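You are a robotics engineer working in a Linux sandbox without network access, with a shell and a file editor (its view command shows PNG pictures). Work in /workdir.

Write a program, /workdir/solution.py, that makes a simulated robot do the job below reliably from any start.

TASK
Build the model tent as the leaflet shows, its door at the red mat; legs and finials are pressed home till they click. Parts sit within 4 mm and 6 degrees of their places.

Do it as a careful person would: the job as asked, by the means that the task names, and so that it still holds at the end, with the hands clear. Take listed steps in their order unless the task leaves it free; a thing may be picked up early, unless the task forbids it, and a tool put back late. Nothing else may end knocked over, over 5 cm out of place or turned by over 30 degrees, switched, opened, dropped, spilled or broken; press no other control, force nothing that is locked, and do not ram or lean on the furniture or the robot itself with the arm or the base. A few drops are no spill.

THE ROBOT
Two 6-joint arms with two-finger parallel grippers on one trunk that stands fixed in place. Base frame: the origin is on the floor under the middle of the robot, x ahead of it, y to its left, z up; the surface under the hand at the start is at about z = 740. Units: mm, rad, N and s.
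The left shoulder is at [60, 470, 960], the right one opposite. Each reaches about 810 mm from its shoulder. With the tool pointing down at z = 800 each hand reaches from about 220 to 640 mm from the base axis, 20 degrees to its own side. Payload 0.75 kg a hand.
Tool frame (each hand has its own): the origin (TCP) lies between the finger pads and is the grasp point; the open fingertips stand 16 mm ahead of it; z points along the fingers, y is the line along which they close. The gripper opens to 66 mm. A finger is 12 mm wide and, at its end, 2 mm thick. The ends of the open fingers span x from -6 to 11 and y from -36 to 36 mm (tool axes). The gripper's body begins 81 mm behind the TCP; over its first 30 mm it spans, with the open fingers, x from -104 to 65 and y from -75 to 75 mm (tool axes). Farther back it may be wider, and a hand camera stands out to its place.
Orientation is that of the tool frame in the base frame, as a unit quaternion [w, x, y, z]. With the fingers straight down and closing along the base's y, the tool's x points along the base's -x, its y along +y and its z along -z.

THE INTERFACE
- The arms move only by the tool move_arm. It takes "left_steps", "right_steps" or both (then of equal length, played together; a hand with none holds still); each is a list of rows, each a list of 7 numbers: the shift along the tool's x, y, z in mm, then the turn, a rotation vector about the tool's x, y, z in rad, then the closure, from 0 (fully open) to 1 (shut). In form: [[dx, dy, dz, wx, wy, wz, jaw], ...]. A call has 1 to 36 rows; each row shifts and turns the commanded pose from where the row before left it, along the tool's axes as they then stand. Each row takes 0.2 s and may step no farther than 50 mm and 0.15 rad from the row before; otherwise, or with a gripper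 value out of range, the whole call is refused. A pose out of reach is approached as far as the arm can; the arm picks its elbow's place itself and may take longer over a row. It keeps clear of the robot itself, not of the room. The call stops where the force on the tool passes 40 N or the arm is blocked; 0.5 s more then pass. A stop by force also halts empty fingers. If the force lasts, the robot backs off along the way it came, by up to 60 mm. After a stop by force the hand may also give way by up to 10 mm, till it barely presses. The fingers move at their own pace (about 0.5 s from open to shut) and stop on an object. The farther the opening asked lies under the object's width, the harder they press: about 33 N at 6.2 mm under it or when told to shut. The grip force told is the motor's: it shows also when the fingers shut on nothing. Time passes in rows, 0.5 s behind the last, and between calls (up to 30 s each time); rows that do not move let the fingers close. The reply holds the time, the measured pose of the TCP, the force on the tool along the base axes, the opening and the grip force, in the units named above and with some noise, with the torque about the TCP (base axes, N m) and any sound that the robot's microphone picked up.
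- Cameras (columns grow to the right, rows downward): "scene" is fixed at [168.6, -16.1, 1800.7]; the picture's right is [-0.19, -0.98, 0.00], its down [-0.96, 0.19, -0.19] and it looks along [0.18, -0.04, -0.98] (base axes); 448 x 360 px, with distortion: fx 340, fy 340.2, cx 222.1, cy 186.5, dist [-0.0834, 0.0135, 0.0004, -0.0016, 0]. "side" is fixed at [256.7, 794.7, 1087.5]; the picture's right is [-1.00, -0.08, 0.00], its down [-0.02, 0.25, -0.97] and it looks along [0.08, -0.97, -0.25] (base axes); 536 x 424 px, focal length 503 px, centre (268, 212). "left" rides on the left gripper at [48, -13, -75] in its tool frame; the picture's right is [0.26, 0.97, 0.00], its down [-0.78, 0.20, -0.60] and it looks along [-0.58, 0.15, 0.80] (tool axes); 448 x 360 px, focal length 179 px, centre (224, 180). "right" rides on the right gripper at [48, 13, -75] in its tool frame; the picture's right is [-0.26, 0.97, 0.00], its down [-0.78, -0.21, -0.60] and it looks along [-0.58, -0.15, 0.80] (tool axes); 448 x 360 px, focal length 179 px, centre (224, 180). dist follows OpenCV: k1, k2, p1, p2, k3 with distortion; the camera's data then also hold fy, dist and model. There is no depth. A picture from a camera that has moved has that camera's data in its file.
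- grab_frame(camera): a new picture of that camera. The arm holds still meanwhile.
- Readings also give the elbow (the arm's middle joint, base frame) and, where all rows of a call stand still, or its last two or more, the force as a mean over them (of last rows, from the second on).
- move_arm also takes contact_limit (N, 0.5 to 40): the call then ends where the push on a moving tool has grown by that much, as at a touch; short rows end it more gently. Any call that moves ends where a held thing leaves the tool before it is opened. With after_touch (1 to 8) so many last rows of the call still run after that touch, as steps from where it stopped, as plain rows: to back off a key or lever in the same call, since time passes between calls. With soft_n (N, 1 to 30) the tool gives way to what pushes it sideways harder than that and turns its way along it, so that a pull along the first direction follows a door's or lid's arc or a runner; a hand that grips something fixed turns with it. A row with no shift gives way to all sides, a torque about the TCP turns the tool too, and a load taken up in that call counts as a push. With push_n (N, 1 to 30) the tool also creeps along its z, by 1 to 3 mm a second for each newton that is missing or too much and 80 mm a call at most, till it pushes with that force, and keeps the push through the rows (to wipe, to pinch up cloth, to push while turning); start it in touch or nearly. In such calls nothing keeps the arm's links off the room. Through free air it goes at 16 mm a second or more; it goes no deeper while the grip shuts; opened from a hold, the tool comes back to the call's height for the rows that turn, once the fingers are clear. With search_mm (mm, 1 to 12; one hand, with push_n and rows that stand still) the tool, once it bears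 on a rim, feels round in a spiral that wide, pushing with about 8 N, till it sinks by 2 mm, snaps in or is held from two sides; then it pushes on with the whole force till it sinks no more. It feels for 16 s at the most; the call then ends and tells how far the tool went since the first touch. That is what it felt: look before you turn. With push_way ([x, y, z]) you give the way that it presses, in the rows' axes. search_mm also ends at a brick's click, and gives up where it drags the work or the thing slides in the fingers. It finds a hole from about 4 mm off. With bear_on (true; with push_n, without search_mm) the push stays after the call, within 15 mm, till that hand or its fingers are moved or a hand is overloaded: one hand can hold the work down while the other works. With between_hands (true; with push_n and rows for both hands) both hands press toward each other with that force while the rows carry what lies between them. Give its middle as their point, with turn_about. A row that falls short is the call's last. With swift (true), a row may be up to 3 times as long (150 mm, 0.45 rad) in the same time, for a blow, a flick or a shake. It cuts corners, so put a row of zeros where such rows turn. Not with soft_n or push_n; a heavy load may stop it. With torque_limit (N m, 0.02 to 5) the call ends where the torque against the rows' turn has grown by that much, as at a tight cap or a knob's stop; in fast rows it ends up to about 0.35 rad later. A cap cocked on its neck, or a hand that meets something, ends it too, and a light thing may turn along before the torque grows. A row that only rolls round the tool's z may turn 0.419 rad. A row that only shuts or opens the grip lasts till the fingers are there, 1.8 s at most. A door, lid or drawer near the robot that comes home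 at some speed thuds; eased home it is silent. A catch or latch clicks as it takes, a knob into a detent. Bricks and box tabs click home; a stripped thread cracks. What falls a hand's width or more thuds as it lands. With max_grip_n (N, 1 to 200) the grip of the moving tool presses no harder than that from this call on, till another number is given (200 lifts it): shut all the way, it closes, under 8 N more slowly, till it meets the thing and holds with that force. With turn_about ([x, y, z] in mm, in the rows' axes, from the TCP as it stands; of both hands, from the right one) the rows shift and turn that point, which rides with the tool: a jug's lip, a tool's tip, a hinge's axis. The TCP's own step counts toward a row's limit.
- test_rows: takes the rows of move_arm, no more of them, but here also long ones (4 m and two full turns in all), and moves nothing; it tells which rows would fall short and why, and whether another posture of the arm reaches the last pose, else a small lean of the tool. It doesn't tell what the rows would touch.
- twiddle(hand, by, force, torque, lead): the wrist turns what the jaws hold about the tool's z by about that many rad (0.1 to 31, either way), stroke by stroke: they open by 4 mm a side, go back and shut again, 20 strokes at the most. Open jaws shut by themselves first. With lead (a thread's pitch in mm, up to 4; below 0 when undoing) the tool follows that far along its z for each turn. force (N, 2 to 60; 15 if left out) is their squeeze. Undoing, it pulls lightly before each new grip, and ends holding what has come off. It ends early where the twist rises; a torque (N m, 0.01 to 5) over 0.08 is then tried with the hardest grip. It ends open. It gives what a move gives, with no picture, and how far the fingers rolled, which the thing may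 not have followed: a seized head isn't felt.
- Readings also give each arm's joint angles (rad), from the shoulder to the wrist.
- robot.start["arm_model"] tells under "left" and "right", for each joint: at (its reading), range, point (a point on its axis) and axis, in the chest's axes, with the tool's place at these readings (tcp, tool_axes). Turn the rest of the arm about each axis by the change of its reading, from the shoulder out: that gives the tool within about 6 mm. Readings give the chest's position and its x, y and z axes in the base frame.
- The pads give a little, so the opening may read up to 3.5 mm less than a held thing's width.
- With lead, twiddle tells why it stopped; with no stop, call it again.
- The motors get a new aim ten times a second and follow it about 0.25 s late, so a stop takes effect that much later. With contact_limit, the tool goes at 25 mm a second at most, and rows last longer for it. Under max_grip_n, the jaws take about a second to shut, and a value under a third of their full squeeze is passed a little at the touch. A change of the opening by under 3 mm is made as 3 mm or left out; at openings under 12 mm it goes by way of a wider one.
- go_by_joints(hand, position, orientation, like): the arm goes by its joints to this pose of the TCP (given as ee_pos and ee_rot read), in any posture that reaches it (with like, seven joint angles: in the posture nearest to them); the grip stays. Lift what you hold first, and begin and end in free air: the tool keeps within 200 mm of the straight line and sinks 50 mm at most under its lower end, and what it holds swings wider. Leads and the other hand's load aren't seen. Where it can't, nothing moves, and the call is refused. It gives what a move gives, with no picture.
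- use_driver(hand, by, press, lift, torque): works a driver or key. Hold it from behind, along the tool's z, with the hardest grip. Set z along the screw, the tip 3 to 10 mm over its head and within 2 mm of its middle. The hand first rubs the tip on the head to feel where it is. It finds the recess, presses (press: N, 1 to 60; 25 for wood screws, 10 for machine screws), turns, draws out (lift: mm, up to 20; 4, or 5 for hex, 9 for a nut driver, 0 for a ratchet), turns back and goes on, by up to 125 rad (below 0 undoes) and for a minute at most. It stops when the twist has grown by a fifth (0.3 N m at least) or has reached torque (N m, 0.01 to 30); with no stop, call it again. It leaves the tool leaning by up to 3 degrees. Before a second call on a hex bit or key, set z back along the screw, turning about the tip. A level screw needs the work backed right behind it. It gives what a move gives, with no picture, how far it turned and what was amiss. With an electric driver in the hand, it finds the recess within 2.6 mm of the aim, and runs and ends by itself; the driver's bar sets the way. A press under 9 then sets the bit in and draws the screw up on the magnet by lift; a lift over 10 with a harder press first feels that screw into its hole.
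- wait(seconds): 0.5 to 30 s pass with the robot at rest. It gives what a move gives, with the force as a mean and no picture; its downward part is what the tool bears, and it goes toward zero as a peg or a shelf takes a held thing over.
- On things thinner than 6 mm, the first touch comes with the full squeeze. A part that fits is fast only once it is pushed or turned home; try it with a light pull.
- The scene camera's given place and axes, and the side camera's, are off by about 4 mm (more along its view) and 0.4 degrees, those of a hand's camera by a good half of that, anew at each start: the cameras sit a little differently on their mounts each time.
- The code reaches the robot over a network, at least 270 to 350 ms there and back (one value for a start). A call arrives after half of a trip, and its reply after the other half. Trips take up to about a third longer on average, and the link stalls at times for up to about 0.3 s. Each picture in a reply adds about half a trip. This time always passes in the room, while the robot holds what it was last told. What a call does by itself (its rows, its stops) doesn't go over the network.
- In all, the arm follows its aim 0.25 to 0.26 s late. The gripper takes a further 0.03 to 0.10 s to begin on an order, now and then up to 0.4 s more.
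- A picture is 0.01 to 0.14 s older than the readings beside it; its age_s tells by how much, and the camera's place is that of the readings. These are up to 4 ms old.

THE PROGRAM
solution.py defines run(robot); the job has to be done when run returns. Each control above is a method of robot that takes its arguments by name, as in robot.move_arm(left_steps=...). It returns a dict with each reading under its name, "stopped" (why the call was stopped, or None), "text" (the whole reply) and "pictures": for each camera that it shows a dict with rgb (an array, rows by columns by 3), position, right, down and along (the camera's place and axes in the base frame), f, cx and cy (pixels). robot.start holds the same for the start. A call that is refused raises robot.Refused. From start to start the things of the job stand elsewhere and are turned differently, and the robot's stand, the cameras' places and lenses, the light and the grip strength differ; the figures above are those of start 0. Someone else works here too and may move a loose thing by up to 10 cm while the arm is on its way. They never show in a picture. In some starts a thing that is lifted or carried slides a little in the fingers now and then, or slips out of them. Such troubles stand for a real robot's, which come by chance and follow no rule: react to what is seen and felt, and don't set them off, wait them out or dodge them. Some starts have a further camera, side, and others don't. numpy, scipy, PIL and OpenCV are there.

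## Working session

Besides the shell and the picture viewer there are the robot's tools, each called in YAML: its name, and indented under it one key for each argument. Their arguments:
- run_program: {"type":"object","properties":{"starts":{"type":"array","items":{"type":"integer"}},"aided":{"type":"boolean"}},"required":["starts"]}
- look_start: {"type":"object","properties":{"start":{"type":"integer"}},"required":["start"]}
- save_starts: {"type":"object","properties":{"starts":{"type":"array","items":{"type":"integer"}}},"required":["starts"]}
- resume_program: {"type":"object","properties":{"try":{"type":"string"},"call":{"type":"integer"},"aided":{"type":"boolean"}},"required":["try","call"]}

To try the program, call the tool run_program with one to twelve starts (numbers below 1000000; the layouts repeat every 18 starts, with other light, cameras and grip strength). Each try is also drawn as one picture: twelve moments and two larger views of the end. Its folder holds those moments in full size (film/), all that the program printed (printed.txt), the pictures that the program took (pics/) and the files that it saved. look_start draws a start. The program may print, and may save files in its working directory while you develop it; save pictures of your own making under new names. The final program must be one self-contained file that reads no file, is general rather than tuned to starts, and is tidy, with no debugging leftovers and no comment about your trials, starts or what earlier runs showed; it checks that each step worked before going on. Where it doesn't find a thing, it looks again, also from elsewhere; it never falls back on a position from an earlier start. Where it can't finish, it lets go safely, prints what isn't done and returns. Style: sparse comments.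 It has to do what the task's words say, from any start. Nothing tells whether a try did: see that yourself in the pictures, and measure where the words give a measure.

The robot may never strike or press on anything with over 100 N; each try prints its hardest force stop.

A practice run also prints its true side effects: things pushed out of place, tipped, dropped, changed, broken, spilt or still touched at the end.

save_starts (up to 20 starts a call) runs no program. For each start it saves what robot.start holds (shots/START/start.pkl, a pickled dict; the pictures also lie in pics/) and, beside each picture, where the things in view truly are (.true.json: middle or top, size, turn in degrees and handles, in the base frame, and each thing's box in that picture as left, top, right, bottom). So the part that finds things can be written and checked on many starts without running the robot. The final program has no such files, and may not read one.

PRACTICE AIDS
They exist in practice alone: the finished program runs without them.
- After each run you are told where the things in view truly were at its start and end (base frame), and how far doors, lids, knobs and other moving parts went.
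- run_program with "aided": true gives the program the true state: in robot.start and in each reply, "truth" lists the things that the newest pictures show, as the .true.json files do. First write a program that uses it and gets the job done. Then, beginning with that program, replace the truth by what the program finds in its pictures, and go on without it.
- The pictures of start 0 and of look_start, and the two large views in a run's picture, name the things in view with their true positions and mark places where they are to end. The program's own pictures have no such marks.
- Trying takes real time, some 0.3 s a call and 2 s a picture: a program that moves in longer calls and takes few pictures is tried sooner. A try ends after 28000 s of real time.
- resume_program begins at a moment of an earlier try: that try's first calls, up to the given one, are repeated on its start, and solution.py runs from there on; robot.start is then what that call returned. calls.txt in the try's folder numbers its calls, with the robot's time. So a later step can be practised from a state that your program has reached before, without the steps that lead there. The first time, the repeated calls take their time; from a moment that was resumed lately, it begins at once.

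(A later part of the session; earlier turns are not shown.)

```bash
cd /workdir; cat src/a_geo.py src/b_shapes.py src/c_kin.py
```

```text
"""Builds the model tent: legs, walls, gable frames, ridge pole, roof and finials.

Shape models of the kit are fitted to the edges in the pictures, and one Kalman filter keeps the
places of the parts together with the errors of the arms and cameras. Grips are chosen by reach and
clearance; the base is drawn nearer, or a part is passed on, where no single grip serves.
Units are mm, rad and N.
"""
import itertools
import re
from collections import namedtuple

import cv2
import numpy as np
from scipy.spatial import ConvexHull, cKDTree
from scipy.spatial.transform import Rotation

TABLE = 740.0
EAST, NORTH, UP = np.eye(3)
BOTH = (-1, 1)
DEG = np.pi / 180
RANDOM = np.random.default_rng(0)


class Setback(Exception):
    """A step went wrong in a way that another attempt may mend."""


# ---------------------------------------------------------------- geometry

def rot(v):
    return cv2.Rodrigues(np.asarray(v, float))[0]


def rotvec(R):
    return Rotation.from_matrix(R).as_rotvec()


def norm(v):
    return np.linalg.norm(v, axis=-1)


def pose(p=(0, 0, 0), R=None):
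    T = np.eye(4)
    T[:3, 3] = p
    if R is not None:
        T[:3, :3] = R
    return T


def flat(x, y, z, yaw=0.0):
    """Level poses; the arguments may be arrays."""
    T = np.zeros(np.broadcast(x, y, z, yaw).shape + (4, 4)) + np.eye(4)
    T[..., 0, 0] = T[..., 1, 1] = np.cos(yaw)
    T[..., 1, 0], T[..., 0, 1] = np.sin(yaw), -np.sin(yaw)
    T[..., 0, 3], T[..., 1, 3], T[..., 2, 3] = x, y, z
    return T


def inv(T):
    return np.linalg.inv(T)


def apply(T, pts):
    if np.ndim(pts) == 1:
        return T[..., :3, :3] @ np.asarray(pts, float) + T[..., :3, 3]
    return np.asarray(pts) @ np.swapaxes(T[..., :3, :3], -1, -2) + T[..., None, :3, 3]


def yaw_of(T):
    return np.arctan2(T[..., 1, 0] - T[..., 0, 1], T[..., 0, 0] + T[..., 1, 1])


def wrap(a, period=2 * np.pi):
    return (a + period / 2) % period - period / 2


def twist(d):
    return pose(d[:3], rot(d[3:]))


def untwist(T):
    return np.r_[T[:3, 3], rotvec(T[:3, :3])]


def adjoint(T):
    """Carries a small twist from the frame T into the outer frame."""
    R = T[:3, :3]
    return np.block([[R, np.cross(T[:3, 3], R.T).T], [np.zeros((3, 3)), R]])


def shifted(T, v):
    T = np.array(T)
    T[..., :3, 3] += v
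    return T


def blend(A, B, t):
    d = untwist(inv(A) @ B)
    return A @ twist(d * t)
from a_geo import *
# ---------------------------------------------------------------- shapes

MATERIALS = ['unknown', 'table', 'wood', 'lawn', 'red', 'black', 'hole', 'metal', 'cream', 'green',
             'glass', 'canvas', 'finger', 'paper', 'robot']
MAT = {name: i for i, name in enumerate(MATERIALS)}


class Solid:
    """A convex body of one material."""

    def __init__(self, pts, material):
        self.pts, self.material = np.array(pts, float), MAT[material]
        hull = ConvexHull(self.pts)
        same = np.abs(hull.equations[:, None] - hull.equations[None]).max(2) < 1e-5
        first, face = np.unique(same.argmax(1), return_inverse=True)
        self.planes = hull.equations[first]
        self.triangles = self.pts[hull.simplices]
        self.edges = np.array([(*np.delete(tri, k), face[i], face[j])
                               for i, tri in enumerate(hull.simplices)
                               for k, j in enumerate(hull.neighbors[i]) if face[i] < face[j]])


class Shape:
    def __init__(self, solids):
        self.solids = [Solid(*s) for s in solids]
        self.pts = np.vstack([s.pts for s in self.solids])
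        self.first = np.cumsum([0] + [len(s.pts) for s in self.solids])[:-1]
        self.ends = np.vstack([s.edges[:, :2] + k for s, k in zip(self.solids, self.first)])
        self.normals = np.vstack([s.planes[s.edges[:, 2:], :3] for s in self.solids])
        self.crease = (self.normals[:, 0] * self.normals[:, 1]).sum(1) < 0.8
        self.middle = (self.pts.min(0) + self.pts.max(0)) / 2
        self.hull = self.pts[ConvexHull(self.pts).vertices]
        self.skins = {}

    def skin(self, step):
        """Points spread over the surface, about step apart."""
        if step not in self.skins:
            pts = [self.hull]
            for a, b, c in np.vstack([s.triangles for s in self.solids]):
                n = int(max(norm(b - a), norm(c - a), norm(c - b)) / step * 1.5) + 1
                i, j = np.tril_indices(n + 1)
                pts.append(a + np.outer(i / n, b - a) + np.outer(j / n, c - b))
            pts = np.vstack(pts)
            self.skins[step] = pts[np.unique(np.round(pts / step), axis=0, return_index=True)[1]]
        return self.skins[step]

    def distance(self, pts):
        """About how far the points lie outside the shape."""
        return np.min([(pts @ s.planes[:, :3].T + s.planes[:, 3]).max(-1) for s in self.solids], 0)


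def box(*spans):
    return list(itertools.product(*[(-s, s) if np.isscalar(s) else s for s in spans]))


def lathe(profile, x=0, y=0, n=20):
    a = np.arange(n) * 2 * np.pi / n
    return np.vstack([np.c_[x + r * np.cos(a), y + r * np.sin(a), np.full(n, z)] for r, z in profile])


def drum(r, z0, z1, x=0, y=0, n=20):
    return lathe([(r, z0), (r, z1)], x, y, n)


PAINT = 0.05


def base_solids():
    yield box(120, 90, (3.2, 15.1)), 'wood'
    yield box(116.1, 85.9, (15, 15.1 + PAINT)), 'lawn'
    yield box(26.1, (-85.2, -67.6), (15, 15.7)), 'red'
    rail = [(2.25, 15.1), (5.8, 15.1), (5.8, 28.3), (3.9, 28.3), (2.25, 23.4)]
    for a, b in itertools.product(BOTH, BOTH):
        yield drum(10.4, 15.1, 35, 90 * a, 60 * b), 'black'
        yield [(76 * s, 60 * a + w * b, z) for s in BOTH for w, z in rail], 'metal'
        yield [(90 * a + w * b, 46 * s, z) for s in BOTH for w, z in rail], 'metal'


def plain_wall_solids(half, windows):
    yield box(half, 2, (0, 82)), 'cream'
    for x in windows:
        yield box((x - 13.5, x + 13.5), 2 + PAINT, (36.2, 64.3)), 'glass'


def door_wall_solids():
    yield box(78, 2, (0, 82)), 'green'
    yield box(25.1, 2 + PAINT, (1, 66)) + box((0,), 2 + PAINT, (74.2,)), 'cream'
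    yield box(18.9, 2 + 2 * PAINT, (1,)) + box((0,), 2 + 2 * PAINT, (55,)), 'black'
    for x in (-51.7, 51.7):
        yield box((x - 15.2, x + 15.2), 2 + PAINT, (34.2, 66.1)), 'glass'


def gable_solids():
    yield drum(7.95, 30.1, 49.6), 'black'
    yield lathe([(2.5, 49.6), (2.5, 74), (1.2, 77)], n=12), 'metal'
    yield box(1, 52, (3.9, 16.3)) + box(1, 7, (40.6,)), 'canvas'
    ring = np.arange(12) * np.pi / 6
    for s in BOTH:
        yield drum(8.95, 0, 16.7, 0, 60 * s), 'black'
        yield [(1.85 * np.cos(a), s * y, z + 1.85 * np.sin(a))
               for a in ring for y, z in ((52, 16.3), (7, 40.6))], 'metal'


def roof_solids():
    def slope(x, s, thick):
        return [(a, s * y, z + t) for a in x for y, z in ((12.9, 60.5), (82.8, 14.6)) for t in thick]

    yield box(108, 12.9, (58.5, 60.5)), 'green'
    yield box(34.6, 12, (60.5, 76)), 'cream'
    for s in BOTH:
        yield slope((-108, 108), s, (-2, 0)), 'green'
        yield box(108, (80.8 * s, 82.8 * s), (1, 14.3)), 'green'
        yield drum(3.7, 60, 60.5 + PAINT, 90 * s, n=12), 'unknown'
        for x in (-72, -24, 24, 72):
            yield slope((x - 12.1, x + 12.1), s, (0, PAINT)), 'cream'
            yield box((x - 12.1, x + 12.1), (82 * s, (82.8 + PAINT) * s), (1, 14.6)), 'cream'


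def finger_solids(s):
    blade = box((-1.8, 8.3), (0, 1.4), (15.2,)) + box((-27.2, 23.2), (6.7, 33.5), (-59.2,))
    knuckle = [(x, y, z) for y in (14.3, 29.6) for x, z in
               ((15.3, -37.3), (22.2, -41.3), (25.2, -48.2), (25.2, -80), (-24.7, -80), (-24.7, -63))]
    tip, root = np.array(blade).reshape(2, 4, 3)
    waist = tip + (root - tip) * 0.7
    return [(np.vstack(pts) * [1, s, 1], material) for pts, material in
            (((tip, waist), 'finger'), ((waist, root), 'robot'), (knuckle, 'robot'))]


LEG_PLACES = [-63, -21, 21, 63]
WALL_PLACES = [-57, -19, 19, 57]
SHAPES = {kind: Shape(solids) for kind, solids in {
    'base': base_solids(),
    'leg': [(drum(6, 0, 86.2), 'metal'), (lathe([(4.1, 86.2), (4.1, 97.1), (2.8, 100)]), 'metal')],
    'end wall': plain_wall_solids(48, [0]),
    'window wall': plain_wall_solids(78, [-46.9, 0, 46.9]),
    'door wall': door_wall_solids(),
    'gable frame': gable_solids(),
    'ridge pole': [(box(101, 8, (0.5, 12)), 'wood')] + [
        (drum(3.3, 0.5 - PAINT, 12 + PAINT, 90 * s, n=12), 'hole') for s in BOTH],
    'roof': roof_solids(),
    'finial': [(drum(7, 0, 13), 'red'),
               (lathe([(7, 12.6), (8.1, 14.8), (8.5, 17.2), (8.1, 19.7), (6.3, 22.2), (0.3, 27)]), 'red')],
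    'leg holder': [(box(85, 18, (0.5, 10)), 'wood')] + [(drum(11, 10, 25.9, x), 'wood') for x in LEG_PLACES],
    'wall holder': [(box(70, 72, (0.2, 9.8)), 'wood')] + [
        (box(40.1, (y + 3.1 * s, y + 7.35 * s), (9.8, 23.7)), 'wood') for y in WALL_PLACES for s in BOTH],
    'gable holder': [(box(80, 42, (0.4, 9.8)), 'wood')],
    'leaflet': [(box((0, 2), 205, (0,)) + box((135, 137), 205, (268,)), 'paper')],
    'finger-': finger_solids(-1),
    'finger+': finger_solids(1),
    'palm': [(box((-30, 30), 76, (-103, -81)), 'robot'), (box(36, 34, (-235, -100)), 'robot'),
             (box((-104, -30), 25, (-140, -84)), 'robot')],
    'camera': [(box((30, 65), 36, (-120, -80)), 'robot')],
    'link': [(box(32, 32, (-20, 320)), 'robot')],
}.items()}
from b_shapes import *
# ---------------------------------------------------------------- arm kinematics

SHOULDER = {'left': np.array([60.0, 470, 960]), 'right': np.array([60.0, -470, 960])}
UPPER_ARM, CRANK, FOREARM, WRIST = 305.8, 0.1962, 300.0, 199.7
LOWEST = np.array([-2.4, -1.2, 0.33, -2.6, 0.2, -3.0])
HIGHEST = np.array([2.4, 1.215, 2.75, 2.6, 2.15, 3.0])


def about_y(a):
    return rot([0, a, 0])


def about_z(a):
    return rot([0, 0, a])


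def chain(side, q):
    """The tool's pose, the joints' twists in the base frame, and the poses of the two long links."""
    waist = about_z(q[0])
    upper = pose(SHOULDER[side], waist @ about_y(q[1] + CRANK))
    fore = pose(apply(upper, UP * UPPER_ARM), waist @ about_y(q[1] + q[2]))
    wrist = apply(fore, UP * FOREARM)
    rolled = fore[:3, :3] @ about_z(q[3])
    R = rolled @ about_y(q[4]) @ about_z(q[5])
    axes = np.array([UP, waist[:, 1], waist[:, 1], rolled[:, 2], rolled[:, 1], R[:, 2]])
    points = np.array([upper[:3, 3], upper[:3, 3], fore[:3, 3], wrist, wrist, wrist])
    return pose(wrist + R[:, 2] * WRIST, R), np.c_[np.cross(points, axes), axes].T, (upper, fore)


def joints_for(side, T):
    """Joint angles for tool poses, and the room in mm that the wrist has left to reach out."""
    w = T[..., :3, 3] - T[..., :3, 2] * WRIST - SHOULDER[side]
    out, far = norm(w[..., :2]), norm(w)
    waist = np.arctan2(w[..., 1], w[..., 0])
    bend = np.arccos(np.clip((UPPER_ARM ** 2 + far ** 2 - FOREARM ** 2) / (2 * UPPER_ARM * far), -1, 1))
    upper = np.arctan2(out, w[..., 2]) - bend
    fore = np.arctan2(out - UPPER_ARM * np.sin(upper), w[..., 2] - UPPER_ARM * np.cos(upper)) % (2 * np.pi)
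    c, s, cf, sf = (a[..., None] for a in (np.cos(waist), np.sin(waist), np.cos(fore), np.sin(fore)))
    radial = c * T[..., 0, :3] + s * T[..., 1, :3]
    x, y, z = cf * radial - sf * T[..., 2, :3], c * T[..., 1, :3] - s * T[..., 0, :3], sf * radial + cf * T[..., 2, :3]
    q = np.stack([waist, upper - CRANK, fore - upper + CRANK, np.arctan2(y[..., 2], x[..., 2]),
                  np.arccos(np.clip(z[..., 2], -1, 1)), np.arctan2(z[..., 1], -z[..., 0])], -1)
    return q, UPPER_ARM + FOREARM - 1.5 - far


def spare(side, T):
    """How far, about in mm, tool poses lie within the arm's range."""
    q, room = joints_for(side, T)
    slack = np.minimum(q - LOWEST, HIGHEST - q) * [400, 250, 400, 80, 100, 80]
    return np.minimum(room, slack.min(-1))


def tool_pose(point, closing, approach):
    return pose(point, np.array([np.cross(closing, approach), closing, approach]).T)


def hand_parts(opening):
    return [(SHAPES['finger-'], pose(-NORTH * opening / 2)), (SHAPES['finger+'], pose(NORTH * opening / 2)),
            (SHAPES['palm'], pose()), (SHAPES['camera'], pose())]


def hand_skin(opening):
    return np.vstack([apply(T, shape.skin(6 if i < 2 else 12)) for i, (shape, T) in enumerate(hand_parts(opening))])


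class Relief:
    """A height map of things and of the robot's own slab and pedestals, widened by a margin."""

    CELL, CORNER, SIZE = 2.0, np.array([-200.0, -800.0]), (600, 800)

    def __init__(self, things, margin=4.0):
        top = np.full(self.SIZE, TABLE, np.float32)
        for shape, T in things:
            pts = apply(T, shape.skin(1.9))
            np.maximum.at(top, self.cells(pts), pts[:, 2].astype(np.float32))
        width = 2 * round(margin / self.CELL) + 1
        self.top = cv2.dilate(top, cv2.getStructuringElement(cv2.MORPH_ELLIPSE, (width, width)))
        self.top[:self.cells(EAST * 192)[0]] = 852
        for shoulder in SHOULDER.values():
            cv2.circle(self.top, [int(k) for k in self.cells(shoulder)[::-1]], int(150 / self.CELL), 950, -1)

    def cells(self, pts):
        return tuple(np.clip((pts[..., k] - self.CORNER[k]) / self.CELL, 0, self.SIZE[k] - 1).astype(int)
                     for k in (0, 1))

    def clearance(self, T, pts):
        """The least height of the points over the relief, for each pose."""
        pts = apply(T.astype(np.float32), pts.astype(np.float32))
        return (pts[..., 2] - self.top[self.cells(pts)]).min(-1)
```

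```bash
cd /workdir; cat src/d_view.py; cat lg.sh ed.py ov.py pa.sh
```

```text
from c_kin import *
# ---------------------------------------------------------------- pictures

# Brightness, red over green and green over blue, as logarithms: means, spreads and correlations.
PALETTE = np.array([
    [4.90, 0.12, 0.22, 0.70, 0.20, 0.22, 0.0, 0.0, 0.3],  # unknown
    [4.90, 0.228, 0.252, 0.16, 0.026, 0.033, -0.6, -0.5, 0.8],  # table
    [5.00, 0.25, 0.39, 0.25, 0.036, 0.068, -0.6, -0.5, 0.8],  # wood
    [4.74, -0.12, 0.57, 0.18, 0.05, 0.08, 0.0, 0.0, -0.3],  # lawn
    [4.55, 0.93, 0.19, 0.30, 0.16, 0.07, -0.4, -0.55, 0.3],  # red
    [4.00, 0.09, 0.18, 0.38, 0.08, 0.11, 0.1, -0.3, 0.2],  # black
    [3.90, 0.30, 0.42, 0.45, 0.14, 0.22, -0.2, 0.0, 0.5],  # hole
    [4.96, 0.10, 0.22, 0.35, 0.10, 0.13, 0.0, -0.6, 0.2],  # metal
    [5.24, 0.115, 0.225, 0.26, 0.032, 0.048, -0.55, -0.45, 0.75],  # cream
    [4.40, -0.37, 0.37, 0.21, 0.17, 0.07, 0.0, -0.3, -0.2],  # green
    [4.94, -0.01, 0.07, 0.24, 0.055, 0.06, -0.2, -0.4, 0.7],  # glass
    [4.73, 0.175, 0.30, 0.22, 0.05, 0.08, -0.5, -0.5, 0.75],  # canvas
    [3.85, 0.15, 0.23, 0.30, 0.055, 0.09, 0.0, 0.0, 0.7],  # finger
    [5.45, 0.04, 0.08, 0.15, 0.04, 0.06, -0.3, -0.3, 0.7],  # paper
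    [4.10, 0.09, 0.14, 0.42, 0.06, 0.10, 0.0, 0.0, 0.7],  # robot
])
TONES, SHADE = PALETTE[:, :3], np.array([-0.7, 0.07, 0.12])
WHITEN = np.array([np.linalg.cholesky(inv(np.outer(row[3:6], row[3:6]) * np.r_[1, row[6:]][[[0, 1, 2], [1, 0, 3], [2, 3, 0]]]))
                   for row in PALETTE])
# Materials that look alike share a class.
CLASSES = ['unknown', 'table', 'wood', 'lawn', 'red', 'black', 'metal', 'cream', 'green', 'glass', 'paper']
LIKE = {'hole': 'black', 'finger': 'black', 'robot': 'black', 'canvas': 'metal'}
CLASS_OF = np.array([CLASSES.index(LIKE.get(name, name)) for name in MATERIALS])
ODDS = {'unknown': 0.3, 'table': 2, 'metal': 0.3, 'canvas': 0.05, 'hole': 0.1, 'glass': 0.3}


def tone(rgb):
    logs = np.log(np.maximum(rgb, 0) + 10)
    return np.stack([logs.mean(-1), logs[..., 0] - logs[..., 1], logs[..., 1] - logs[..., 2]], -1)


def camera_pose(picture):
    u, _, v = np.linalg.svd(np.array([picture['right'], picture['down'], picture['along']], float).T)
    return pose(picture['position'], u @ v)


def pick_rows(table, rows):
    return {key: column[rows] for key, column in table.items()}


class View:
    """One picture. A scene is a list of shapes, each with its pose in the camera's frame."""

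    def __init__(self, picture, camera):
        rgb, self.f, self.camera = picture['rgb'], picture['f'], camera
        self.centre = np.array([picture['cx'], picture['cy']]) - 0.5
        if 'dist' in picture:
            lens = [np.array([[self.f, 0, self.centre[0]], [0, fy, self.centre[1]], [0, 0, 1]])
                    for fy in (picture.get('fy', self.f), self.f)]
            rgb = cv2.undistort(rgb, lens[0], np.array(picture['dist'], float), None, lens[1])
        self.rgb, self.size = rgb.astype(np.float32), np.array(rgb.shape[1::-1])
        self.tones = tone(cv2.GaussianBlur(self.rgb, (0, 0), 0.7))
        self.T = camera_pose(picture)

    def pixel(self, X):
        return self.centre + self.f * X[..., :2] / np.maximum(X[..., 2:], 1.0)

    def rays(self, u):
        return np.c_[(u - self.centre) / self.f, np.ones(len(u))]

    def slopes(self, X):
        """How the pixels of points move with a small twist in the camera's frame."""
        J = np.zeros((len(X), 2, 3))
        J[:, 0, 0] = J[:, 1, 1] = self.f / X[:, 2]
        J[:, :, 2] = -self.f * X[:, :2] / X[:, 2:] ** 2
        return np.concatenate([J, np.cross(X[:, None], J)], 2)

    def cast(self, scene, u):
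        """The depth, material, face and shape that the pixels u should show."""
        rays = self.rays(u)
        depth = (TABLE - self.T[2, 3]) / np.minimum(rays @ self.T[2, :3], -1e-4) + 0.3
        x, y, _ = apply(self.T, rays * depth[:, None]).T
        material = np.where((x > 195) & (x < 790) & (abs(y) < 600), MAT['table'], MAT['unknown'])
        face, owner, count = np.full(len(u), -1), np.full(len(u), -1), itertools.count()
        for index, (shape, T) in enumerate(scene):
            X = apply(T, shape.pts)
            U = self.pixel(X)
            low, high = np.minimum.reduceat(U, shape.first), np.maximum.reduceat(U, shape.first)
            ahead = np.maximum.reduceat(X[:, 2], shape.first) > 5
            near = np.flatnonzero(((u >= low.min(0)) & (u <= high.max(0))).all(1))
            ux, uy = u[near].T
            for i in np.flatnonzero(ahead) if len(near) else ():
                j = near[(ux >= low[i, 0]) & (ux <= high[i, 0]) & (uy >= low[i, 1]) & (uy <= high[i, 1])]
                if not len(j):
                    continue
                solid = shape.solids[i]
                normals = solid.planes[:, :3] @ T[:3, :3].T
                rate = rays[j] @ normals.T + 1e-12
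                t = (normals @ T[:3, 3] - solid.planes[:, 3]) / rate
                entry = np.where(rate < 0, t, -1e9)
                side, entry = entry.argmax(1), entry.max(1)
                hit = (entry <= np.where(rate > 0, t, 1e9).min(1)) & (entry < depth[j]) & (entry > 0)
                j = j[hit]
                depth[j], material[j], owner[j] = entry[hit], solid.material, index
                face[j] = next(count) * 1000 + side[hit]
        return depth, material, face, owner

    def outline(self, scene, wanted, step=3.0):
        """Points along the edges that the wanted shapes should show, with the materials on both sides."""
        found = [(np.zeros(0, int), np.zeros(0, int), np.zeros((0, 3)), np.zeros((0, 2)))]
        for index in wanted:
            shape, T = scene[index]
            X = apply(T, shape.pts)[shape.ends]
            facing = (shape.normals @ T[:3, :3].T * X[:, :1]).sum(2) < 0
            U = self.pixel(X)
            length = norm(U[:, 1] - U[:, 0])
            edge = np.flatnonzero(((facing[:, 0] != facing[:, 1]) | (facing.any(1) & shape.crease))
                                  & (X[:, :, 2].min(1) > 3) & (length > 0.3)
                                  & (U.max(1) > 0).all(1) & (U.min(1) < self.size).all(1))
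            if not len(edge):
                continue
            spans = np.minimum(length[edge], 900)
            ends = np.cumsum(spans)
            at = np.arange(step / 2, ends[-1], step)
            k = np.searchsorted(ends, at)
            t, edge = 1 - (ends[k] - at) / spans[k], edge[k]
            t = t * X[edge, 0, 2] / (t * X[edge, 0, 2] + (1 - t) * X[edge, 1, 2])
            along = (U[edge, 1] - U[edge, 0]) / length[edge, None]
            found.append((np.full(len(edge), index), edge, X[edge, 0] + (X[edge, 1] - X[edge, 0]) * t[:, None],
                          along[:, ::-1] * [1, -1]))
        marks = dict(zip(('owner', 'edge', 'X', 'normal'), map(np.concatenate, zip(*found))))
        u = self.pixel(marks['X'])
        inside = ((u > 3) & (u < self.size - 4)).all(1)
        marks, u = pick_rows(marks, inside), u[inside]
        beside = 1.3 * marks['normal']
        depth, material, face, owner = (a.reshape(3, -1) for a in self.cast(scene, np.vstack([u, u - beside, u + beside])))
        own, z = owner[1:] == marks['owner'], marks['X'][:, 2]
        shown = (depth[0] > z - 0.6) & (face[1] != face[2]) & own.any(0) & (own | (depth[1:] > z - 3)).all(0)
        of_robot = np.isin(material[1:], [MAT['finger'], MAT['robot']])
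        shown &= ~(material[1:] == MAT['red']).all(0)
        shown &= ~of_robot.all(0) & ~(own & (material[1:] == MAT['robot'])).any(0)
        marks['sides'] = np.where(material[1:] == MAT['robot'], MAT['unknown'], material[1:]).T
        marks, u = pick_rows(marks, shown), u[shown]
        i, j = cKDTree(u).query_pairs(step * 0.7, output_type='ndarray').T
        normal = marks['normal']
        double = ((abs(((u[i] - u[j]) * normal[i]).sum(1)) < 0.5) & (marks['edge'][i] != marks['edge'][j])
                  & (abs((normal[i] * normal[j]).sum(1)) > 0.97))
        return pick_rows(marks, ~np.isin(np.arange(len(u)), j[double]))

    def balance(self, scene):
        """Finds the colour cast from the surfaces that should be in view, and how the table's gloss varies it."""
        u = np.stack(np.meshgrid(*(np.arange(4, n, 8) for n in self.size)), -1)
        material = self.cast(scene, u.reshape(-1, 2))[1].reshape(u.shape[:2])
        off = self.tones[u[..., 1], u[..., 0]] - TONES[material]
        sure = np.isin(material, [MAT[name] for name in ('table', 'wood', 'lawn', 'cream')])
        self.tint, gloss, self.maps = np.zeros(3), np.zeros_like(off), {}
        if sure.sum() > 20:
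            self.tint = np.median(off[sure], 0)
            for _ in range(6):
                weights = np.exp(-0.5 * norm((off[sure] - self.tint) / [0.4, 0.07, 0.09]) ** 2) + 1e-9
                self.tint = np.average(off[sure], 0, weights)
        off -= self.tint
        for _ in range(4):
            weights = np.exp(-0.5 * norm((off - gloss) / [0.25, 0.04, 0.04]) ** 2) * (material == MAT['table'])
            sums = cv2.GaussianBlur(np.dstack([off * weights[..., None], weights]), (0, 0), 2)
            gloss = sums[..., :3] / (sums[..., 3:] + 0.03)
        self.tint = cv2.resize((self.tint + gloss).astype(np.float32), tuple(self.size))

    def chances(self, blur):
        """For each class of material, how likely each pixel shows it."""
        if 0 not in self.maps:
            tones = (self.tones - self.tint).astype(np.float32)
            p = np.zeros((len(CLASSES),) + tones.shape[:2], np.float32)
            for name, mean, whiten, k in zip(MATERIALS, TONES, WHITEN, CLASS_OF):
                off = cv2.transform(tones, np.c_[whiten.T, -whiten.T @ mean]) ** 2
                fit = 1 / (1 + (off[..., 0] + off[..., 1] + off[..., 2]) / 5)
                p[k] += ODDS.get(name, 1) * float(np.linalg.det(whiten)) * (fit * fit) ** 2
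            self.maps[0] = p / p.sum(0)
            self.maps[0][0] = 0
        if blur not in self.maps:
            self.maps[blur] = np.stack([cv2.GaussianBlur(p, (0, 0), blur) for p in self.maps[0]])
        return self.maps[blur]

    def index(self, u):
        x, y = (np.clip(u[..., k] + 0.5, 0, self.size[k] - 1).astype(np.int32) for k in (0, 1))
        return y * self.size[0] + x

    def contrast(self, marks, u, blur):
        """How well the materials on both sides of the marks agree with the picture, were they at u."""
        maps = self.chances(blur).ravel()
        first, second = CLASS_OF[marks['sides']].T * self.size.prod()
        step = ((blur + 1) * marks['normal']).astype(np.float32)
        back, on = self.index(u - step), self.index(u + step)
        return (maps[back + first] - maps[back + second] + maps[on + second] - maps[on + first]).sum(-1)

    def coarse_fit(self, marks, cov):
        """The twist of a rigid group, within its uncertainty, that shows the most contrast."""
        rows = np.flatnonzero(np.diff(CLASS_OF[marks['sides']])[:, 0])
        marks = pick_rows(marks, RANDOM.permutation(rows)[:300])
        scale, axes = np.linalg.eigh(cov)
        root = axes * np.sqrt(np.maximum(scale, 0))
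        moves = (self.slopes(marks['X']) @ root).reshape(-1, 6).astype(np.float32)
        u = self.pixel(marks['X']).astype(np.float32)
        spread = np.sqrt((moves ** 2).sum() / max(len(u), 1))
        mean, scatter = np.zeros(6), np.eye(6)
        for blur in (5, 5, 3, 3, 2, 1, 1)[0 if spread > 7 else 2 if spread > 3.5 else 4:]:
            z = mean + RANDOM.standard_normal((1200, 6)) @ np.linalg.cholesky(scatter).T
            z[0] = mean
            shifts = (z.astype(np.float32) @ moves.T).reshape(len(z), -1, 2)
            best = z[np.argsort(0.5 * norm(z) ** 2 - self.contrast(marks, u + shifts, blur))[:30]]
            mean = best[:8].mean(0)
            scatter = (best - mean).T @ (best - mean) / 25 + 1e-4 * np.eye(6)
        return root @ mean

    def edges(self, marks, u, reach):
        """Up to three edges across each mark: their offsets in pixels, and how well they suit its materials."""
        t = np.arange(-reach - 2, reach + 2.01, 0.5)
        normal, line = marks['normal'], 0
        for k in (-1, 0, 1):
            at = ((u + k * normal[:, ::-1] * [1, -1])[:, None] + t[:, None] * normal[:, None]).astype(np.float32)
            line = line + cv2.remap(self.rgb, at, None, cv2.INTER_LINEAR, borderMode=cv2.BORDER_REPLICATE) / 3
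        steep = norm(line[:, 4:-2] - line[:, 2:-4])
        before, here, after = steep[:, :-2], steep[:, 1:-1], steep[:, 2:]
        tones = tone(line) - self.tint.reshape(-1, 3)[self.index(u), None]

        def misfit(tones, material):
            lit, shaded = (norm((tones - shade - TONES[material][:, None]) @ WHITEN[material]) ** 2 for shade in (0, SHADE))
            off = np.minimum(lit, 3 + shaded / 4)
            return np.where((material == MAT['unknown'])[:, None], 2, np.minimum(off, 9 + 3 * np.sqrt(off)))

        a, b = marks['sides'].T
        right = misfit(tones[:, 1:-7], a) + misfit(tones[:, 7:-1], b)
        swapped = misfit(tones[:, 1:-7], b) + misfit(tones[:, 7:-1], a)
        order = np.where((a == b)[:, None], 0.4, 1 / (1 + np.exp(np.clip((right - swapped) / 2, -20, 20))))
        faint = 12 * np.clip(line[:, 4:-4].mean(2) / 110, 0.55, 1)
        suits = here ** 2 / (here ** 2 + faint ** 2) / (1 + (right / 14) ** 2) * order * (here >= before) * (here > after)
        offset = t[4:-4] + 0.25 * (after - before) / np.maximum(2 * here - before - after, 1e-6)
        best = np.argsort(-suits, 1)[:, :3]
        return np.take_along_axis(offset, best, 1), np.take_along_axis(suits, best, 1)

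    def evidence(self, scene):
        """For each class and pixel, how much better it explains the pixel than the bare table does."""
        p = self.chances(0)
        gain = np.log((p + 0.1) / (0.2 + 0.6 * p[CLASSES.index('table')]))
        gain[CLASSES.index('table')] -= 0.3
        gain[CLASSES.index('metal')] = np.maximum(gain[CLASSES.index('metal')], 0)
        u = np.stack(np.meshgrid(*(np.arange(0.5, n, 2) for n in self.size)), -1)
        bare = (self.cast(scene, u.reshape(-1, 2))[1] == MAT['table']).reshape(u.shape[:2]).astype(np.uint8)
        bare = cv2.resize(bare, tuple(self.size), interpolation=cv2.INTER_NEAREST)
        plain = cv2.erode(bare * (self.chances(1)[CLASSES.index('table')] > 0.6), np.ones((7, 7)))
        top = np.zeros_like(bare)
        if plain.any():
            cv2.fillConvexPoly(top, cv2.convexHull(cv2.findNonZero(plain)), 1)
        hidden = 1 - cv2.erode(bare, np.ones((3, 3))) * cv2.dilate(top, np.ones((5, 5)))
        hidden[[0, -1]] = hidden[:, [0, -1]] = 1
        gain[0], gain[:, hidden > 0] = 0, 0
        return gain

    def template(self, group, T, count):
        """Points on a group of shapes and on the table around it, the classes they should show, and their area."""
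        placed = inv(self.T) @ T
        group = [(shape, placed @ local) for shape, local in group]
        corners = self.pixel(np.vstack([apply(T, shape.hull) for shape, T in group])).clip(-100, self.size + 100)
        step = max(np.sqrt(cv2.contourArea(cv2.convexHull(corners.astype(np.float32))) / count), 0.7)
        rim = int(np.ceil(2 / step))
        grid = np.stack(np.meshgrid(*(np.arange(a - rim * step, b + (rim + 1) * step, step)
                                      for a, b in zip(corners.min(0), corners.max(0)))), -1)
        u = grid.reshape(-1, 2) + RANDOM.uniform(-0.4, 0.4, (grid[..., 0].size, 2)) * step
        depth, material, _, owner = self.cast(group, u)
        body = (owner >= 0).reshape(grid.shape[:2]).astype(np.uint8)
        keep = cv2.dilate(body, np.ones((2 * rim + 1,) * 2)).ravel() > 0
        classes = np.where(owner >= 0, CLASS_OF[material], CLASSES.index('table'))
        return apply(inv(placed), self.rays(u[keep]) * depth[keep, None]), classes[keep], step ** 2

    def scores(self, gain, poses, pts, classes, area):
        u = self.pixel(apply((inv(self.T) @ poses).astype(np.float32), pts.astype(np.float32)))
        return gain.ravel()[classes * self.size.prod() + self.index(u)].sum(-1) * area

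    def likely_places(self, gain, group, around, reach):
        """A few spots on the table that show the colours of a group of shapes."""
        pts, classes, _ = self.template(group, flat(*around, TABLE), 150)
        pts = apply(flat(0, 0, 0, RANDOM.uniform(0, 2 * np.pi, len(pts))), pts[:, None])[:, 0]
        places = np.array(box(*[np.arange(-reach, reach + 1, 12)] * 2)) + around
        places = places[(abs(places - [470, 0]) < [280, 600]).all(1)]
        scores = self.scores(np.maximum(gain, 0), flat(*places.T, TABLE), pts, classes, 1)
        for _ in range(4):
            if scores.max() > 0:
                yield places[scores.argmax()]
                scores[norm(places - places[scores.argmax()]) < 55] = 0

    def polish(self, gain, group, T, count, span, steps, turn):
        """The best of the level poses around T: its score, the pose, and the score per pixel."""
        offsets = np.array(box(*[np.linspace(-span, span, steps)] * 2, [-turn * DEG, 0, turn * DEG]))
        poses = flat(*(T[:2, 3] + offsets[:, :2]).T, TABLE, yaw_of(T) + offsets[:, 2])
        pts, classes, area = self.template(group, T, count)
        scores = self.scores(gain, poses, pts, classes, area)
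        return scores.max(), poses[scores.argmax()], scores.max() / (len(pts) * area + 1)

    def search(self, gain, group, around, reach):
        """The level poses of a group of shapes that the evidence favours, the best first."""
        wide = np.stack([cv2.dilate(layer, np.ones((2, 2))) for layer in gain])
        found = [self.polish(wide, group, flat(*place, TABLE, yaw), 100, 33, 12, 6)
                 for place in self.likely_places(gain, group, around, reach) for yaw in np.arange(0, 360, 18) * DEG]
        for keep, count, span, turn in ((8, 300, 6, 3), (4, 900, 3, 1.5), (2, 1500, 1.5, 0.7)):
            found.sort(key=lambda entry: -entry[0])
            poses = [T for _, T, _ in found[:keep]] + [T @ flat(0, 0, 0, np.pi) for _, T, _ in found[:1]]
            found = [self.polish(gain, group, T, count, span, 5, turn) for T in poses]
        return sorted(found, key=lambda entry: -entry[0])
#!/bin/bash
# lg.sh run from to
awk -v a=$2 -v b=$3 '$1+0>=a && $1+0<=b && $1 ~ /^[0-9]+$/' runs/$1*/log.txt | grep -v -E "STATE|^ +3 +put" | sed -E 's/ real=[0-9]+ cpu=[0-9]+//; s/ +/ /g; s/\[ /[/g; s/ \]/]/g; s/true-in-base/T/; s/-0\. /0 /g; s/\. / /g; s/\.\]/]/g; s/ base\[[^]]*\][-0-9.]*$//' | cut -c1-${4:-200}
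def sub(f,a,b,n=1):
    f='/workdir/'+f; s=open(f).read(); assert s.count(a)>=1,(f,a); open(f,'w').write(s.replace(a,b) if n==0 else s.replace(a,b,n))
def cut(f,a,b,new):
    f='/workdir/'+f; s=open(f).read(); i=s.index(a); j=s.index(b,i) if b else len(s); open(f,'w').write(s[:i]+new+s[j:])
"""ov.py RUN n1 n2 ... [-k kind] : overlays of the fitted model on the pictures"""
import sys,pickle,glob; sys.path.insert(0,'src')
import spy, numpy as np, cv2, importlib
M=importlib.import_module([f[4:-3] for f in sorted(glob.glob('src/?_*.py'))][-1])
from tl import *
def snaps(run):
    f=open(glob.glob(f'runs/{run}*')[0]+'/snaps.pkl','rb')
    while True:
        try: yield pickle.load(f)
        except EOFError: return
def overlay(w,cam,pic,k=2,kinds=None):
    v=M.View(pic,cam); v.T=cam.T; sc=w.scene(cam); v.balance(sc); B=w.bodies()
    m=v.outline(sc,[i for i,b in enumerate(B) if kinds is None or b.kind in kinds]); u=v.pixel(m['X']); im=up(v.rgb.astype(np.uint8),k).copy()
    if len(u):
        o,s=v.edges(m,u,3); off,wt=M.associate(o,s,np.zeros(len(u)),0.7)
        for p,x in zip((u+.5)*k,wt): cv2.circle(im,(int(p[0]),int(p[1])),1,(0,255,0) if x>.5 else (255,0,255),-1)
    return im
if __name__=='__main__':
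    a=sys.argv[2:]; opt={x.split('=')[0]:x.split('=')[1] for x in a if '=' in x}; ns=[int(x) for x in a if '=' not in x]; ims=[]; k=int(opt.get('k',2))
    for n,before,after,pics,truth in snaps(sys.argv[1]):
        if n in ns:
            ns.remove(n); w,cam=spy.load(before if opt.get('before') else after,M); im=overlay(w,cam,pics[0],k,opt['kinds'].replace('_',' ').split(',') if 'kinds' in opt else None)
            if 'crop' in opt: x0,y0,x1,y1=[int(x)*k for x in opt['crop'].split(',')]; im=im[y0:y1,x0:x1].copy()
            cv2.putText(im,str(n),(5,20),0,.7,(255,255,0),2); ims.append(im)
    save(grid(ims,int(opt.get('cols',2))),'a')
#!/bin/bash
# pa.sh seed layouts...
seed=$1; shift
printf "%s\n" "$@" | xargs -P2 -I{} sh -c "python paper.py {} $seed 2>&1 | tail -1 | sed -E 's/time 0 real [0-9]+//' > /tmp/paper_{}.txt; grep -E 'HAUL|HAND_OVER|LAY|SETBACK|RISK|PUT|Error' /tmp/paper{}/log.txt | sed -E 's/ t=.*//; s/^ *[0-9]+ +//; s/ +/ /g; s/ tilt180//; s/ grip .*//' | awk '!s[\$0]++' | head -8 | tr '\n' ';' >> /tmp/paper_{}.txt"
for i in "$@"; do cat /tmp/paper_$i.txt | tr '\n' ' '; echo; done
```

```bash
cd /workdir; for r in runs/018_*; do echo "== $r"; grep -E "SETBACK|PRESS_TOP|REVIEW|PUT_BACK|RECOVER|WEIGH|HAUL|HAND_OVER|LAY_DOWN|Error" $r/log.txt | sed -E 's/ real=[0-9]+ cpu=[0-9]+//; s/ +/ /g' | cut -c1-150 | head -60; done
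```

```text
== runs/018_start36
 275 WEIGH gable frame moved [ 0.1 0.6 -5.2] turn [-1.1 -0.6 -1.2] gable frame[ 1.6 -2.3 1.4]t2/1
 281 WEIGH gable frame moved [ 0. -0.4 -0.9] turn [ 0. -0.3 3.4] gable frame[-1.4 -5.2 -0.6]t1/1
 398 WEIGH finial moved [-1.5 0.9 -0.1] turn [ 0. -0. 4.7] finial[-4.5 -3.5 0.2]t85/86
 407 WEIGH finial moved [1.4 2.8 0.7] turn [ 0.5 -0.3 -1.2] finial[-5. -3.3 0.4]t85/87
 416 WEIGH finial moved [-0.1 0.2 -0. ] turn [ 2.5 -0.9 0.2] finial[-0.7 -4.3 0.8]t3/7
 427 WEIGH finial moved [-0.7 0.3 -0.2] turn [ 1.9 0.2 -0.3] finial[-1.8 -3.2 0.6]t3/4
 443 WEIGH finial moved [3.9 5. 0. ] turn [ 0. 0. -172.6] finial[-4.2 -1.1 0.2]t85/86
 443 SETBACK in pick the finial has moved
 443 RECOVER t=1073
 452 WEIGH finial moved [-0.2 -0.4 1.3] turn [-1.3 2.1 2.6] finial[-4.3 -1.4 0.5]t87/88
== runs/018_start37
 37 PRESS_TOP right leg t=80
 85 PRESS_TOP left leg t=174
 134 PRESS_TOP left leg t=275
 205 HAND_OVER right [380. -90. 800.] t=423
 451 LAY_DOWN right [ 600. -400. 740.] tilt180 t=980
 539 WEIGH finial moved [ 0. -0. 1.6] turn [-1.6 -0.3 -0.4] finial[ 8.2 -0.5 1.3]t87/87
 570 WEIGH finial moved [ 0.2 -0.2 1. ] turn [-0.7 -0.8 -0.1] finial[9. 0.6 0.8]t86/86
== runs/018_start38
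 5 HAUL base left [-40. 20.] turn -15 grip [-90. -31. 33.5] t=5
 157 WEIGH finial moved [ 4.7 2.5 -0. ] turn [ 0. -0. -175.5] finial[-5.7 1.4 0.1]t85/86
 161 HAND_OVER right [380. -90. 800.] t=386
 183 WEIGH end wall moved [-1.8 0. -4.1] turn [ 0.1 3.1 -0. ] end wall[-4.6 0.2 1.1]t4/5
 213 HAND_OVER right [380. 90. 850.] t=517
 223 WEIGH window wall moved [ 0.1 -0.9 -2. ] turn [ 0.3 0.1 -0.1] window wall[-4.6 -0.3 0.6]t1/1
 503 WEIGH finial moved [0.1 0.4 2.1] turn [ 0.3 -0.2 -1.2] finial[-6.3 0.9 1.1]t86/86
== runs/018_start39
 5 HAUL base left [-30. 60.] turn 0 grip [-61. 60. 33.5] t=5
 163 HAND_OVER right [380. -90. 800.] t=392
 216 HAND_OVER right [440. 0. 850.] t=520
 414 WEIGH ridge pole moved [-0.5 -0.1 -0.1] turn [0.2 0.1 0.1] ridge pole[ 3.6 -3.8 0.4]t0/0
 445 SETBACK in swing the roof has left the fingers
 445 RECOVER t=1100
 raise RuntimeError('dropped')
RuntimeError: dropped
== runs/018_start41
 362 PUT_BACK left t=874
 362 LAY_DOWN left [487. 186. 740.] tilt180 t=874
 368 SETBACK the roof does not reach its place in this grip
 368 RECOVER t=885
 368 REVIEW t=885
 381 HAND_OVER left [440. 90. 850.] t=922
 422 WEIGH finial moved [-0. -1.8 0. ] turn [ -0. 0. -18.6] finial[0.2 1.1 0.2]t85/86
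 431 WEIGH finial moved [-1.8 -1.2 -0.1] turn [-0. -0. 2.4] finial[-0.1 1.4 0.2]t85/86
 431 WEIGH finial moved [-0. 0.3 1.8] turn [ 0.4 0.7 -1.4] finial[-1.1 1.6 1.8]t85/85
== runs/018_start42
 5 HAUL base left [-80. 40.] turn -30 grip [ 90. -31.7 33.2] t=5
 132 PRESS_TOP left leg t=295
 180 PRESS_TOP right leg t=386
 201 WEIGH finial moved [-1.7 5.5 -0. ] turn [ -0. 0. -174.9] finial[-1.8 -1.2 0.2]t85/86
 336 HAND_OVER right [320. -90. 850.] t=710
 469 HAND_OVER right [440. 0. 900.] t=1019
 544 WEIGH finial moved [3.7 2.8 0. ] turn [-0. -0. 19.2] finial[-3.4 -2.3 0.1]t85/85
 552 SETBACK in pick the finial has moved
 552 RECOVER t=1216
 566 WEIGH finial moved [-0.1 0.3 0.5] turn [-0.3 -0.2 0.4] finial[-2.4 -2.2 -0.2]t85/85
 588 WEIGH finial moved [ 0.3 0.6 -0. ] turn [ 0. 0. -4.1] finial[-2.8 -2.2 0.2]t85/86
 597 WEIGH finial moved [ 0.4 -0.4 -0.1] turn [ 0.2 0.6 -0. ] finial[-2.9 -0.6 0.8]t84/89
 602 WEIGH finial moved [-0.2 0.2 0.1] turn [0.7 1.5 0.4] finial[-2.3 -3.4 1. ]t2/21
 605 WEIGH finial moved [-0.4 0.1 -0.1] turn [ 0. 3.9 -0.2] finial[-1.7 -3.3 0.7]t4/19
 621 WEIGH finial moved [-0.1 0.1 -0.1] turn [-0.7 3.7 -0.4] finial[-1.8 -2.7 0.8]t5/16
 629 WEIGH finial moved [-0.1 0.2 -0.2] turn [ 1.3 2.2 -0.1] finial[-2.7 -2.9 0.4]t4/13
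 644 SETBACK in seat the finial has left the fingers
 644 RECOVER t=1399
 raise RuntimeError('dropped')
RuntimeError: dropped
== runs/018_start44
 5 HAUL base left [-80. 40.] turn -75 grip [ 60.1 -60. 33.8] t=5
 130 PRESS_TOP right leg t=310
 161 WEIGH finial moved [-0.1 0.2 -0. ] turn [ -0. 0. -28.1] finial[-2. -3.5 0.1]t85/86
 175 PRESS_TOP right leg t=399
 306 HAND_OVER right [380. -90. 850.] t=695
 419 HAND_OVER right [260. 90. 900.] t=972
 427 WEIGH ridge pole moved [-2.3 -1.9 -1.8] turn [-0.7 1.3 -0.6] ridge pole[ 2.8 -1.5 2.5]t2/3
 494 WEIGH finial moved [4. 1.3 0. ] turn [ 0. 0. -173.7] finial[ 1.8 -2.7 0.2]t85/86
 494 SETBACK in pick the finial has moved
 494 RECOVER t=1158
 519 WEIGH finial moved [-0.9 -0.2 -0.3] turn [-0.5 0.8 0. ] finial[ 2.3 -3.2 0.1]t1/2
 537 WEIGH finial moved [-0. 0. -0.] turn [-0.8 1.6 -0. ] finial[ 2.7 -3.3 0.7]t3/3
 549 WEIGH finial moved [-0.3 -0.1 0. ] turn [ 0.5 0.8 -0. ] finial[ 1.7 -1.9 0.1]t1/1
 561 WEIGH finial moved [0.9 0.3 2.5] turn [ 0.5 -2.1 2.5] finial[ 1.6 -3.1 0.3]t87/88
== runs/018_start53
 5 HAUL base left [-70. 40.] turn -15 grip [90. 31.7 33.2] t=5
 143 PRESS_TOP left leg t=320
 171 HAND_OVER right [380. -90. 800.] t=377
 228 HAND_OVER right [380. -90. 800.] t=506
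 322 HAND_OVER right [440. 0. 850.] t=721
 437 HAND_OVER right [260. -90. 900.] t=1001
 506 WEIGH finial moved [-0.8 1.8 -0.1] turn [0. 0. 0.3] finial[0.3 3.5 0.2]t85/86
 512 WEIGH finial moved [-1. -4. -0.] turn [ -0. -0. -172.9] finial[0.6 3.2 0.2]t85/86
 517 WEIGH finial moved [ 0.3 -0.5 1.4] turn [-1.8 -1.5 0.7] finial[1. 3.6 2. ]t87/86
 517 LAY_DOWN right [268. -7. 747.] tilt95 t=1203
 528 SETBACK in pick the finial is not where it was
 528 RECOVER t=1244
 528 REVIEW t=1244
 542 SETBACK in pick the fingers closed to 0 mm on the finial
 542 RECOVER t=1290
 544 REVIEW t=1295
 556 SETBACK in pick the fingers closed to 0 mm on the finial
 556 RECOVER t=1336
 558 REVIEW t=1340
 572 SETBACK in pick the fingers closed to 0 mm on the finial
 572 RECOVER t=1385
 574 REVIEW t=1390
 587 SETBACK in pick the fingers closed to 0 mm on the finial
 587 RECOVER t=1433
 589 REVIEW t=1437
 601 SETBACK in pick the fingers closed to 0 mm on the finial
 601 RECOVER t=1479
 603 REVIEW t=1483
 617 SETBACK in pick the fingers closed to 0 mm on the finial
 617 RECOVER t=1530
 619 REVIEW t=1535
 634 SETBACK in pick the fingers closed to 0 mm on the finial
 634 RECOVER t=1582
 636 REVIEW t=1587
 650 SETBACK in pick the fingers closed to 0 mm on the finial
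 650 RECOVER t=1632
 652 REVIEW t=1636
 667 SETBACK in pick the fingers closed to 0 mm on the finial
 667 RECOVER t=1684
 669 REVIEW t=1689
 684 SETBACK in pick the fingers closed to 0 mm on the finial
 684 RECOVER t=1736
 686 REVIEW t=1741
 701 SETBACK in pick the fingers closed to 0 mm on the finial
 701 RECOVER t=1788
 703 REVIEW t=1793
```

```bash
cd /workdir; ./lg.sh 018_start53 500 545 220; cat runs/018_start53/printed.txt | tail -20; ls runs/018_start53
```

```text
 500 line [0 0 30] miss [1 0.2 2.7] rot [0 -0.2 0.4] F [0 0 -3] o 40.3
 502 look r:roof503/79 l:roof655/78 | T[0 -1 143] est[0.6 -0.7 143.3] yaw0 tilt0 foot105
 502 BEGIN t=1164
 502 PICK right finial [-10 0 20] tilt85 t=1164
 502 SWING left [339 392 1038] tilt35 t=1164
 504 SWING right [364 -185 803] tilt0 t=1178
 506 look r:base57/69 fini39/34 | finial[1.1 1.7 0.2]t85/86
 506 WEIGH finial moved [-0.8 1.8 -0.1] turn [0 0 0.3] finial[0.3 3.5 0.2]t85/86
 507 line [-2.1 -1 -11.7] miss [-1.7 -0.9 -1.3] rot [-0.4 0 -0.1] F [0 0 2] o 33.1
 508 look r:fini36/55 base18/57 | finial[0.4 3.6 0.2]t85/86
 509 line [1.3 -0.1 -16.3] miss [-1.4 -1.4 -0.9] rot [-0.4 0.4 0.2] F [0 0 2] o 33.1
 510 look r:fini58/31 fini44/54 | finial[0.3 3.5 0.2]t85/86
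 511 line [0.9 0.7 -20.9] miss [-1.5 -1.5 -1] rot [-0.3 0.7 -0.8] F [-2 -3 2] o 33.1
 512 WEIGH finial moved [-1 -4 -0] turn [0 0 -172.9] finial[0.6 3.2 0.2]t85/86
 512 look r:fini47/55 | finial[0.3 3.5 0.2]t85/86
 513 line [1.1 0.6 2] miss [2 2.1 4.7] rot [0.4 -0.7 0.1] F [2 3 -3] o 33.1
 514 line [-2 -2.1 -4.7] miss [0.1 -1 -0.9] rot [0 0.1 -0.1] F [0 0 1] o 33.1
 516 line [0 0 35] miss [1.9 1.4 3] rot [0.6 -0.5 0.4] F [0 0 -3] o 15.5
 517 WEIGH finial moved [0.3 -0.5 1.4] turn [-1.8 -1.5 0.7] finial[1 3.6 2]t87/86
 517 look r:base47/71 fini45/67 | finial[1 3.6 2]t87/86
 517 LAY_DOWN right [268 -7 747] tilt95 t=1203
 517 SWING right [285 2 785] tilt3 t=1203
 519 look r:base146/71 fini46/62 | finial[0.4 2.4 2]t86/84
 520 line [-0.5 2.4 -29.7] miss [0.1 -0.6 1.6] rot [-0.2 0.1 0.1] F [0 -2 7] o 15.5
 521 ! None heard: thud
 522 line [0 0 30] miss [-0.5 1.4 1.4] rot [0.2 0.1 0.5] F [0 0 -3] o 32.4
 523 look r:base258/75 fini40/18 | finial[-43 246 0.1]t85/86
 523 BEGIN t=1219
 523 PICK left finial [-6 0 24] tilt55 t=1219
 523 SWING right [339 -392 1038] tilt35 t=1219
 525 SWING left [289 5 801] tilt30 t=1232
 528 look l:base45/65 fini34/11 | finial[-43 246 0.1]t85/86
 528 SETBACK in pick the finial is not where it was
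 528 RECOVER t=1244
 528 REVIEW t=1244
 528 SWING left [339 392 1038] tilt35 t=1244
 531 look s:base162/71 | finial[-43 246 0.1]t85/86
 531 SWING left [334 328 1017] tilt10 t=1258
 533 look l:base121/74 fini17/30 | finial[-43.3 245.6 0.2]t85/86
 533 BEGIN t=1267
 533 PICK left finial [-6 0 24] tilt55 t=1267
 533 SWING left [288 5 801] tilt30 t=1267
 535 look l:base42/69 fini32/14 | finial[-43.3 245.6 0.2]t85/86
 536 line [-1.3 0.2 -25.4] miss [0.1 0.4 0.9] rot [-0.3 -0.1 0] F [0 0 2] o 33.1
 537 look l:fini38/16 | finial[-43.3 245.6 0.2]t85/86
 538 line [0.1 -0.3 -23] miss [0.2 -1.9 1.6] rot [-0.3 0 -0.1] F [-4 6 3] o 33.1
 539 look l:fini45/17 | finial[-43.3 245.6 0.2]t85/86
 540 line [-0.3 2.1 -1.9] miss [0.7 -1.9 1.4] rot [-0.4 0 -0.2] F [-4 2 4] o 33.5
 541 line [-0.7 1.9 -1.4] miss [3.3 0.2 1.7] rot [-0.1 -0.1 0] F [5 -7 -4] o 33.1
 542 SETBACK in pick the fingers closed to 0 mm on the finial
 542 RECOVER t=1290
 544 line [0 0 40] miss [1.1 -0.5 1.9] rot [0 -0.1 0] F [-1 1 -4] o 15.8
 544 REVIEW t=1295
 544 SWING left [339 392 1038] tilt35 t=1295
Setback: the finial is not where it was
Setback: the fingers closed to 0 mm on the finial
Setback: the fingers closed to 0 mm on the finial
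Setback: the fingers closed to 0 mm on the finial
Setback: the fingers closed to 0 mm on the finial
Setback: the fingers closed to 0 mm on the finial
Setback: the fingers closed to 0 mm on the finial
Setback: the fingers closed to 0 mm on the finial
Setback: the fingers closed to 0 mm on the finial
Setback: the fingers closed to 0 mm on the finial
Setback: the fingers closed to 0 mm on the finial
Setback: the fingers closed to 0 mm on the finial
calls 709 time 1824.1 real 2180 cpu 157
calls.txt
film
film.png
log.txt
moves.pkl
pics
printed.txt
snaps.pkl
solution.py
state_111.pkl
state_123.pkl
state_159.pkl
state_171.pkl
state_189.pkl
state_19.pkl
state_217.pkl
state_228.pkl
state_244.pkl
state_270.pkl
state_28.pkl
state_283.pkl
state_308.pkl
state_322.pkl
state_337.pkl
state_361.pkl
state_373.pkl
state_394.pkl
state_406.pkl
state_425.pkl
state_437.pkl
state_451.pkl
state_47.pkl
state_471.pkl
state_482.pkl
state_5.pkl
state_502.pkl
state_517.pkl
state_523.pkl
state_533.pkl
state_549.pkl
state_563.pkl
state_579.pkl
state_58.pkl
state_594.pkl
state_608.pkl
state_624.pkl
state_641.pkl
state_657.pkl
state_674.pkl
state_691.pkl
state_79.pkl
state_90.pkl
```

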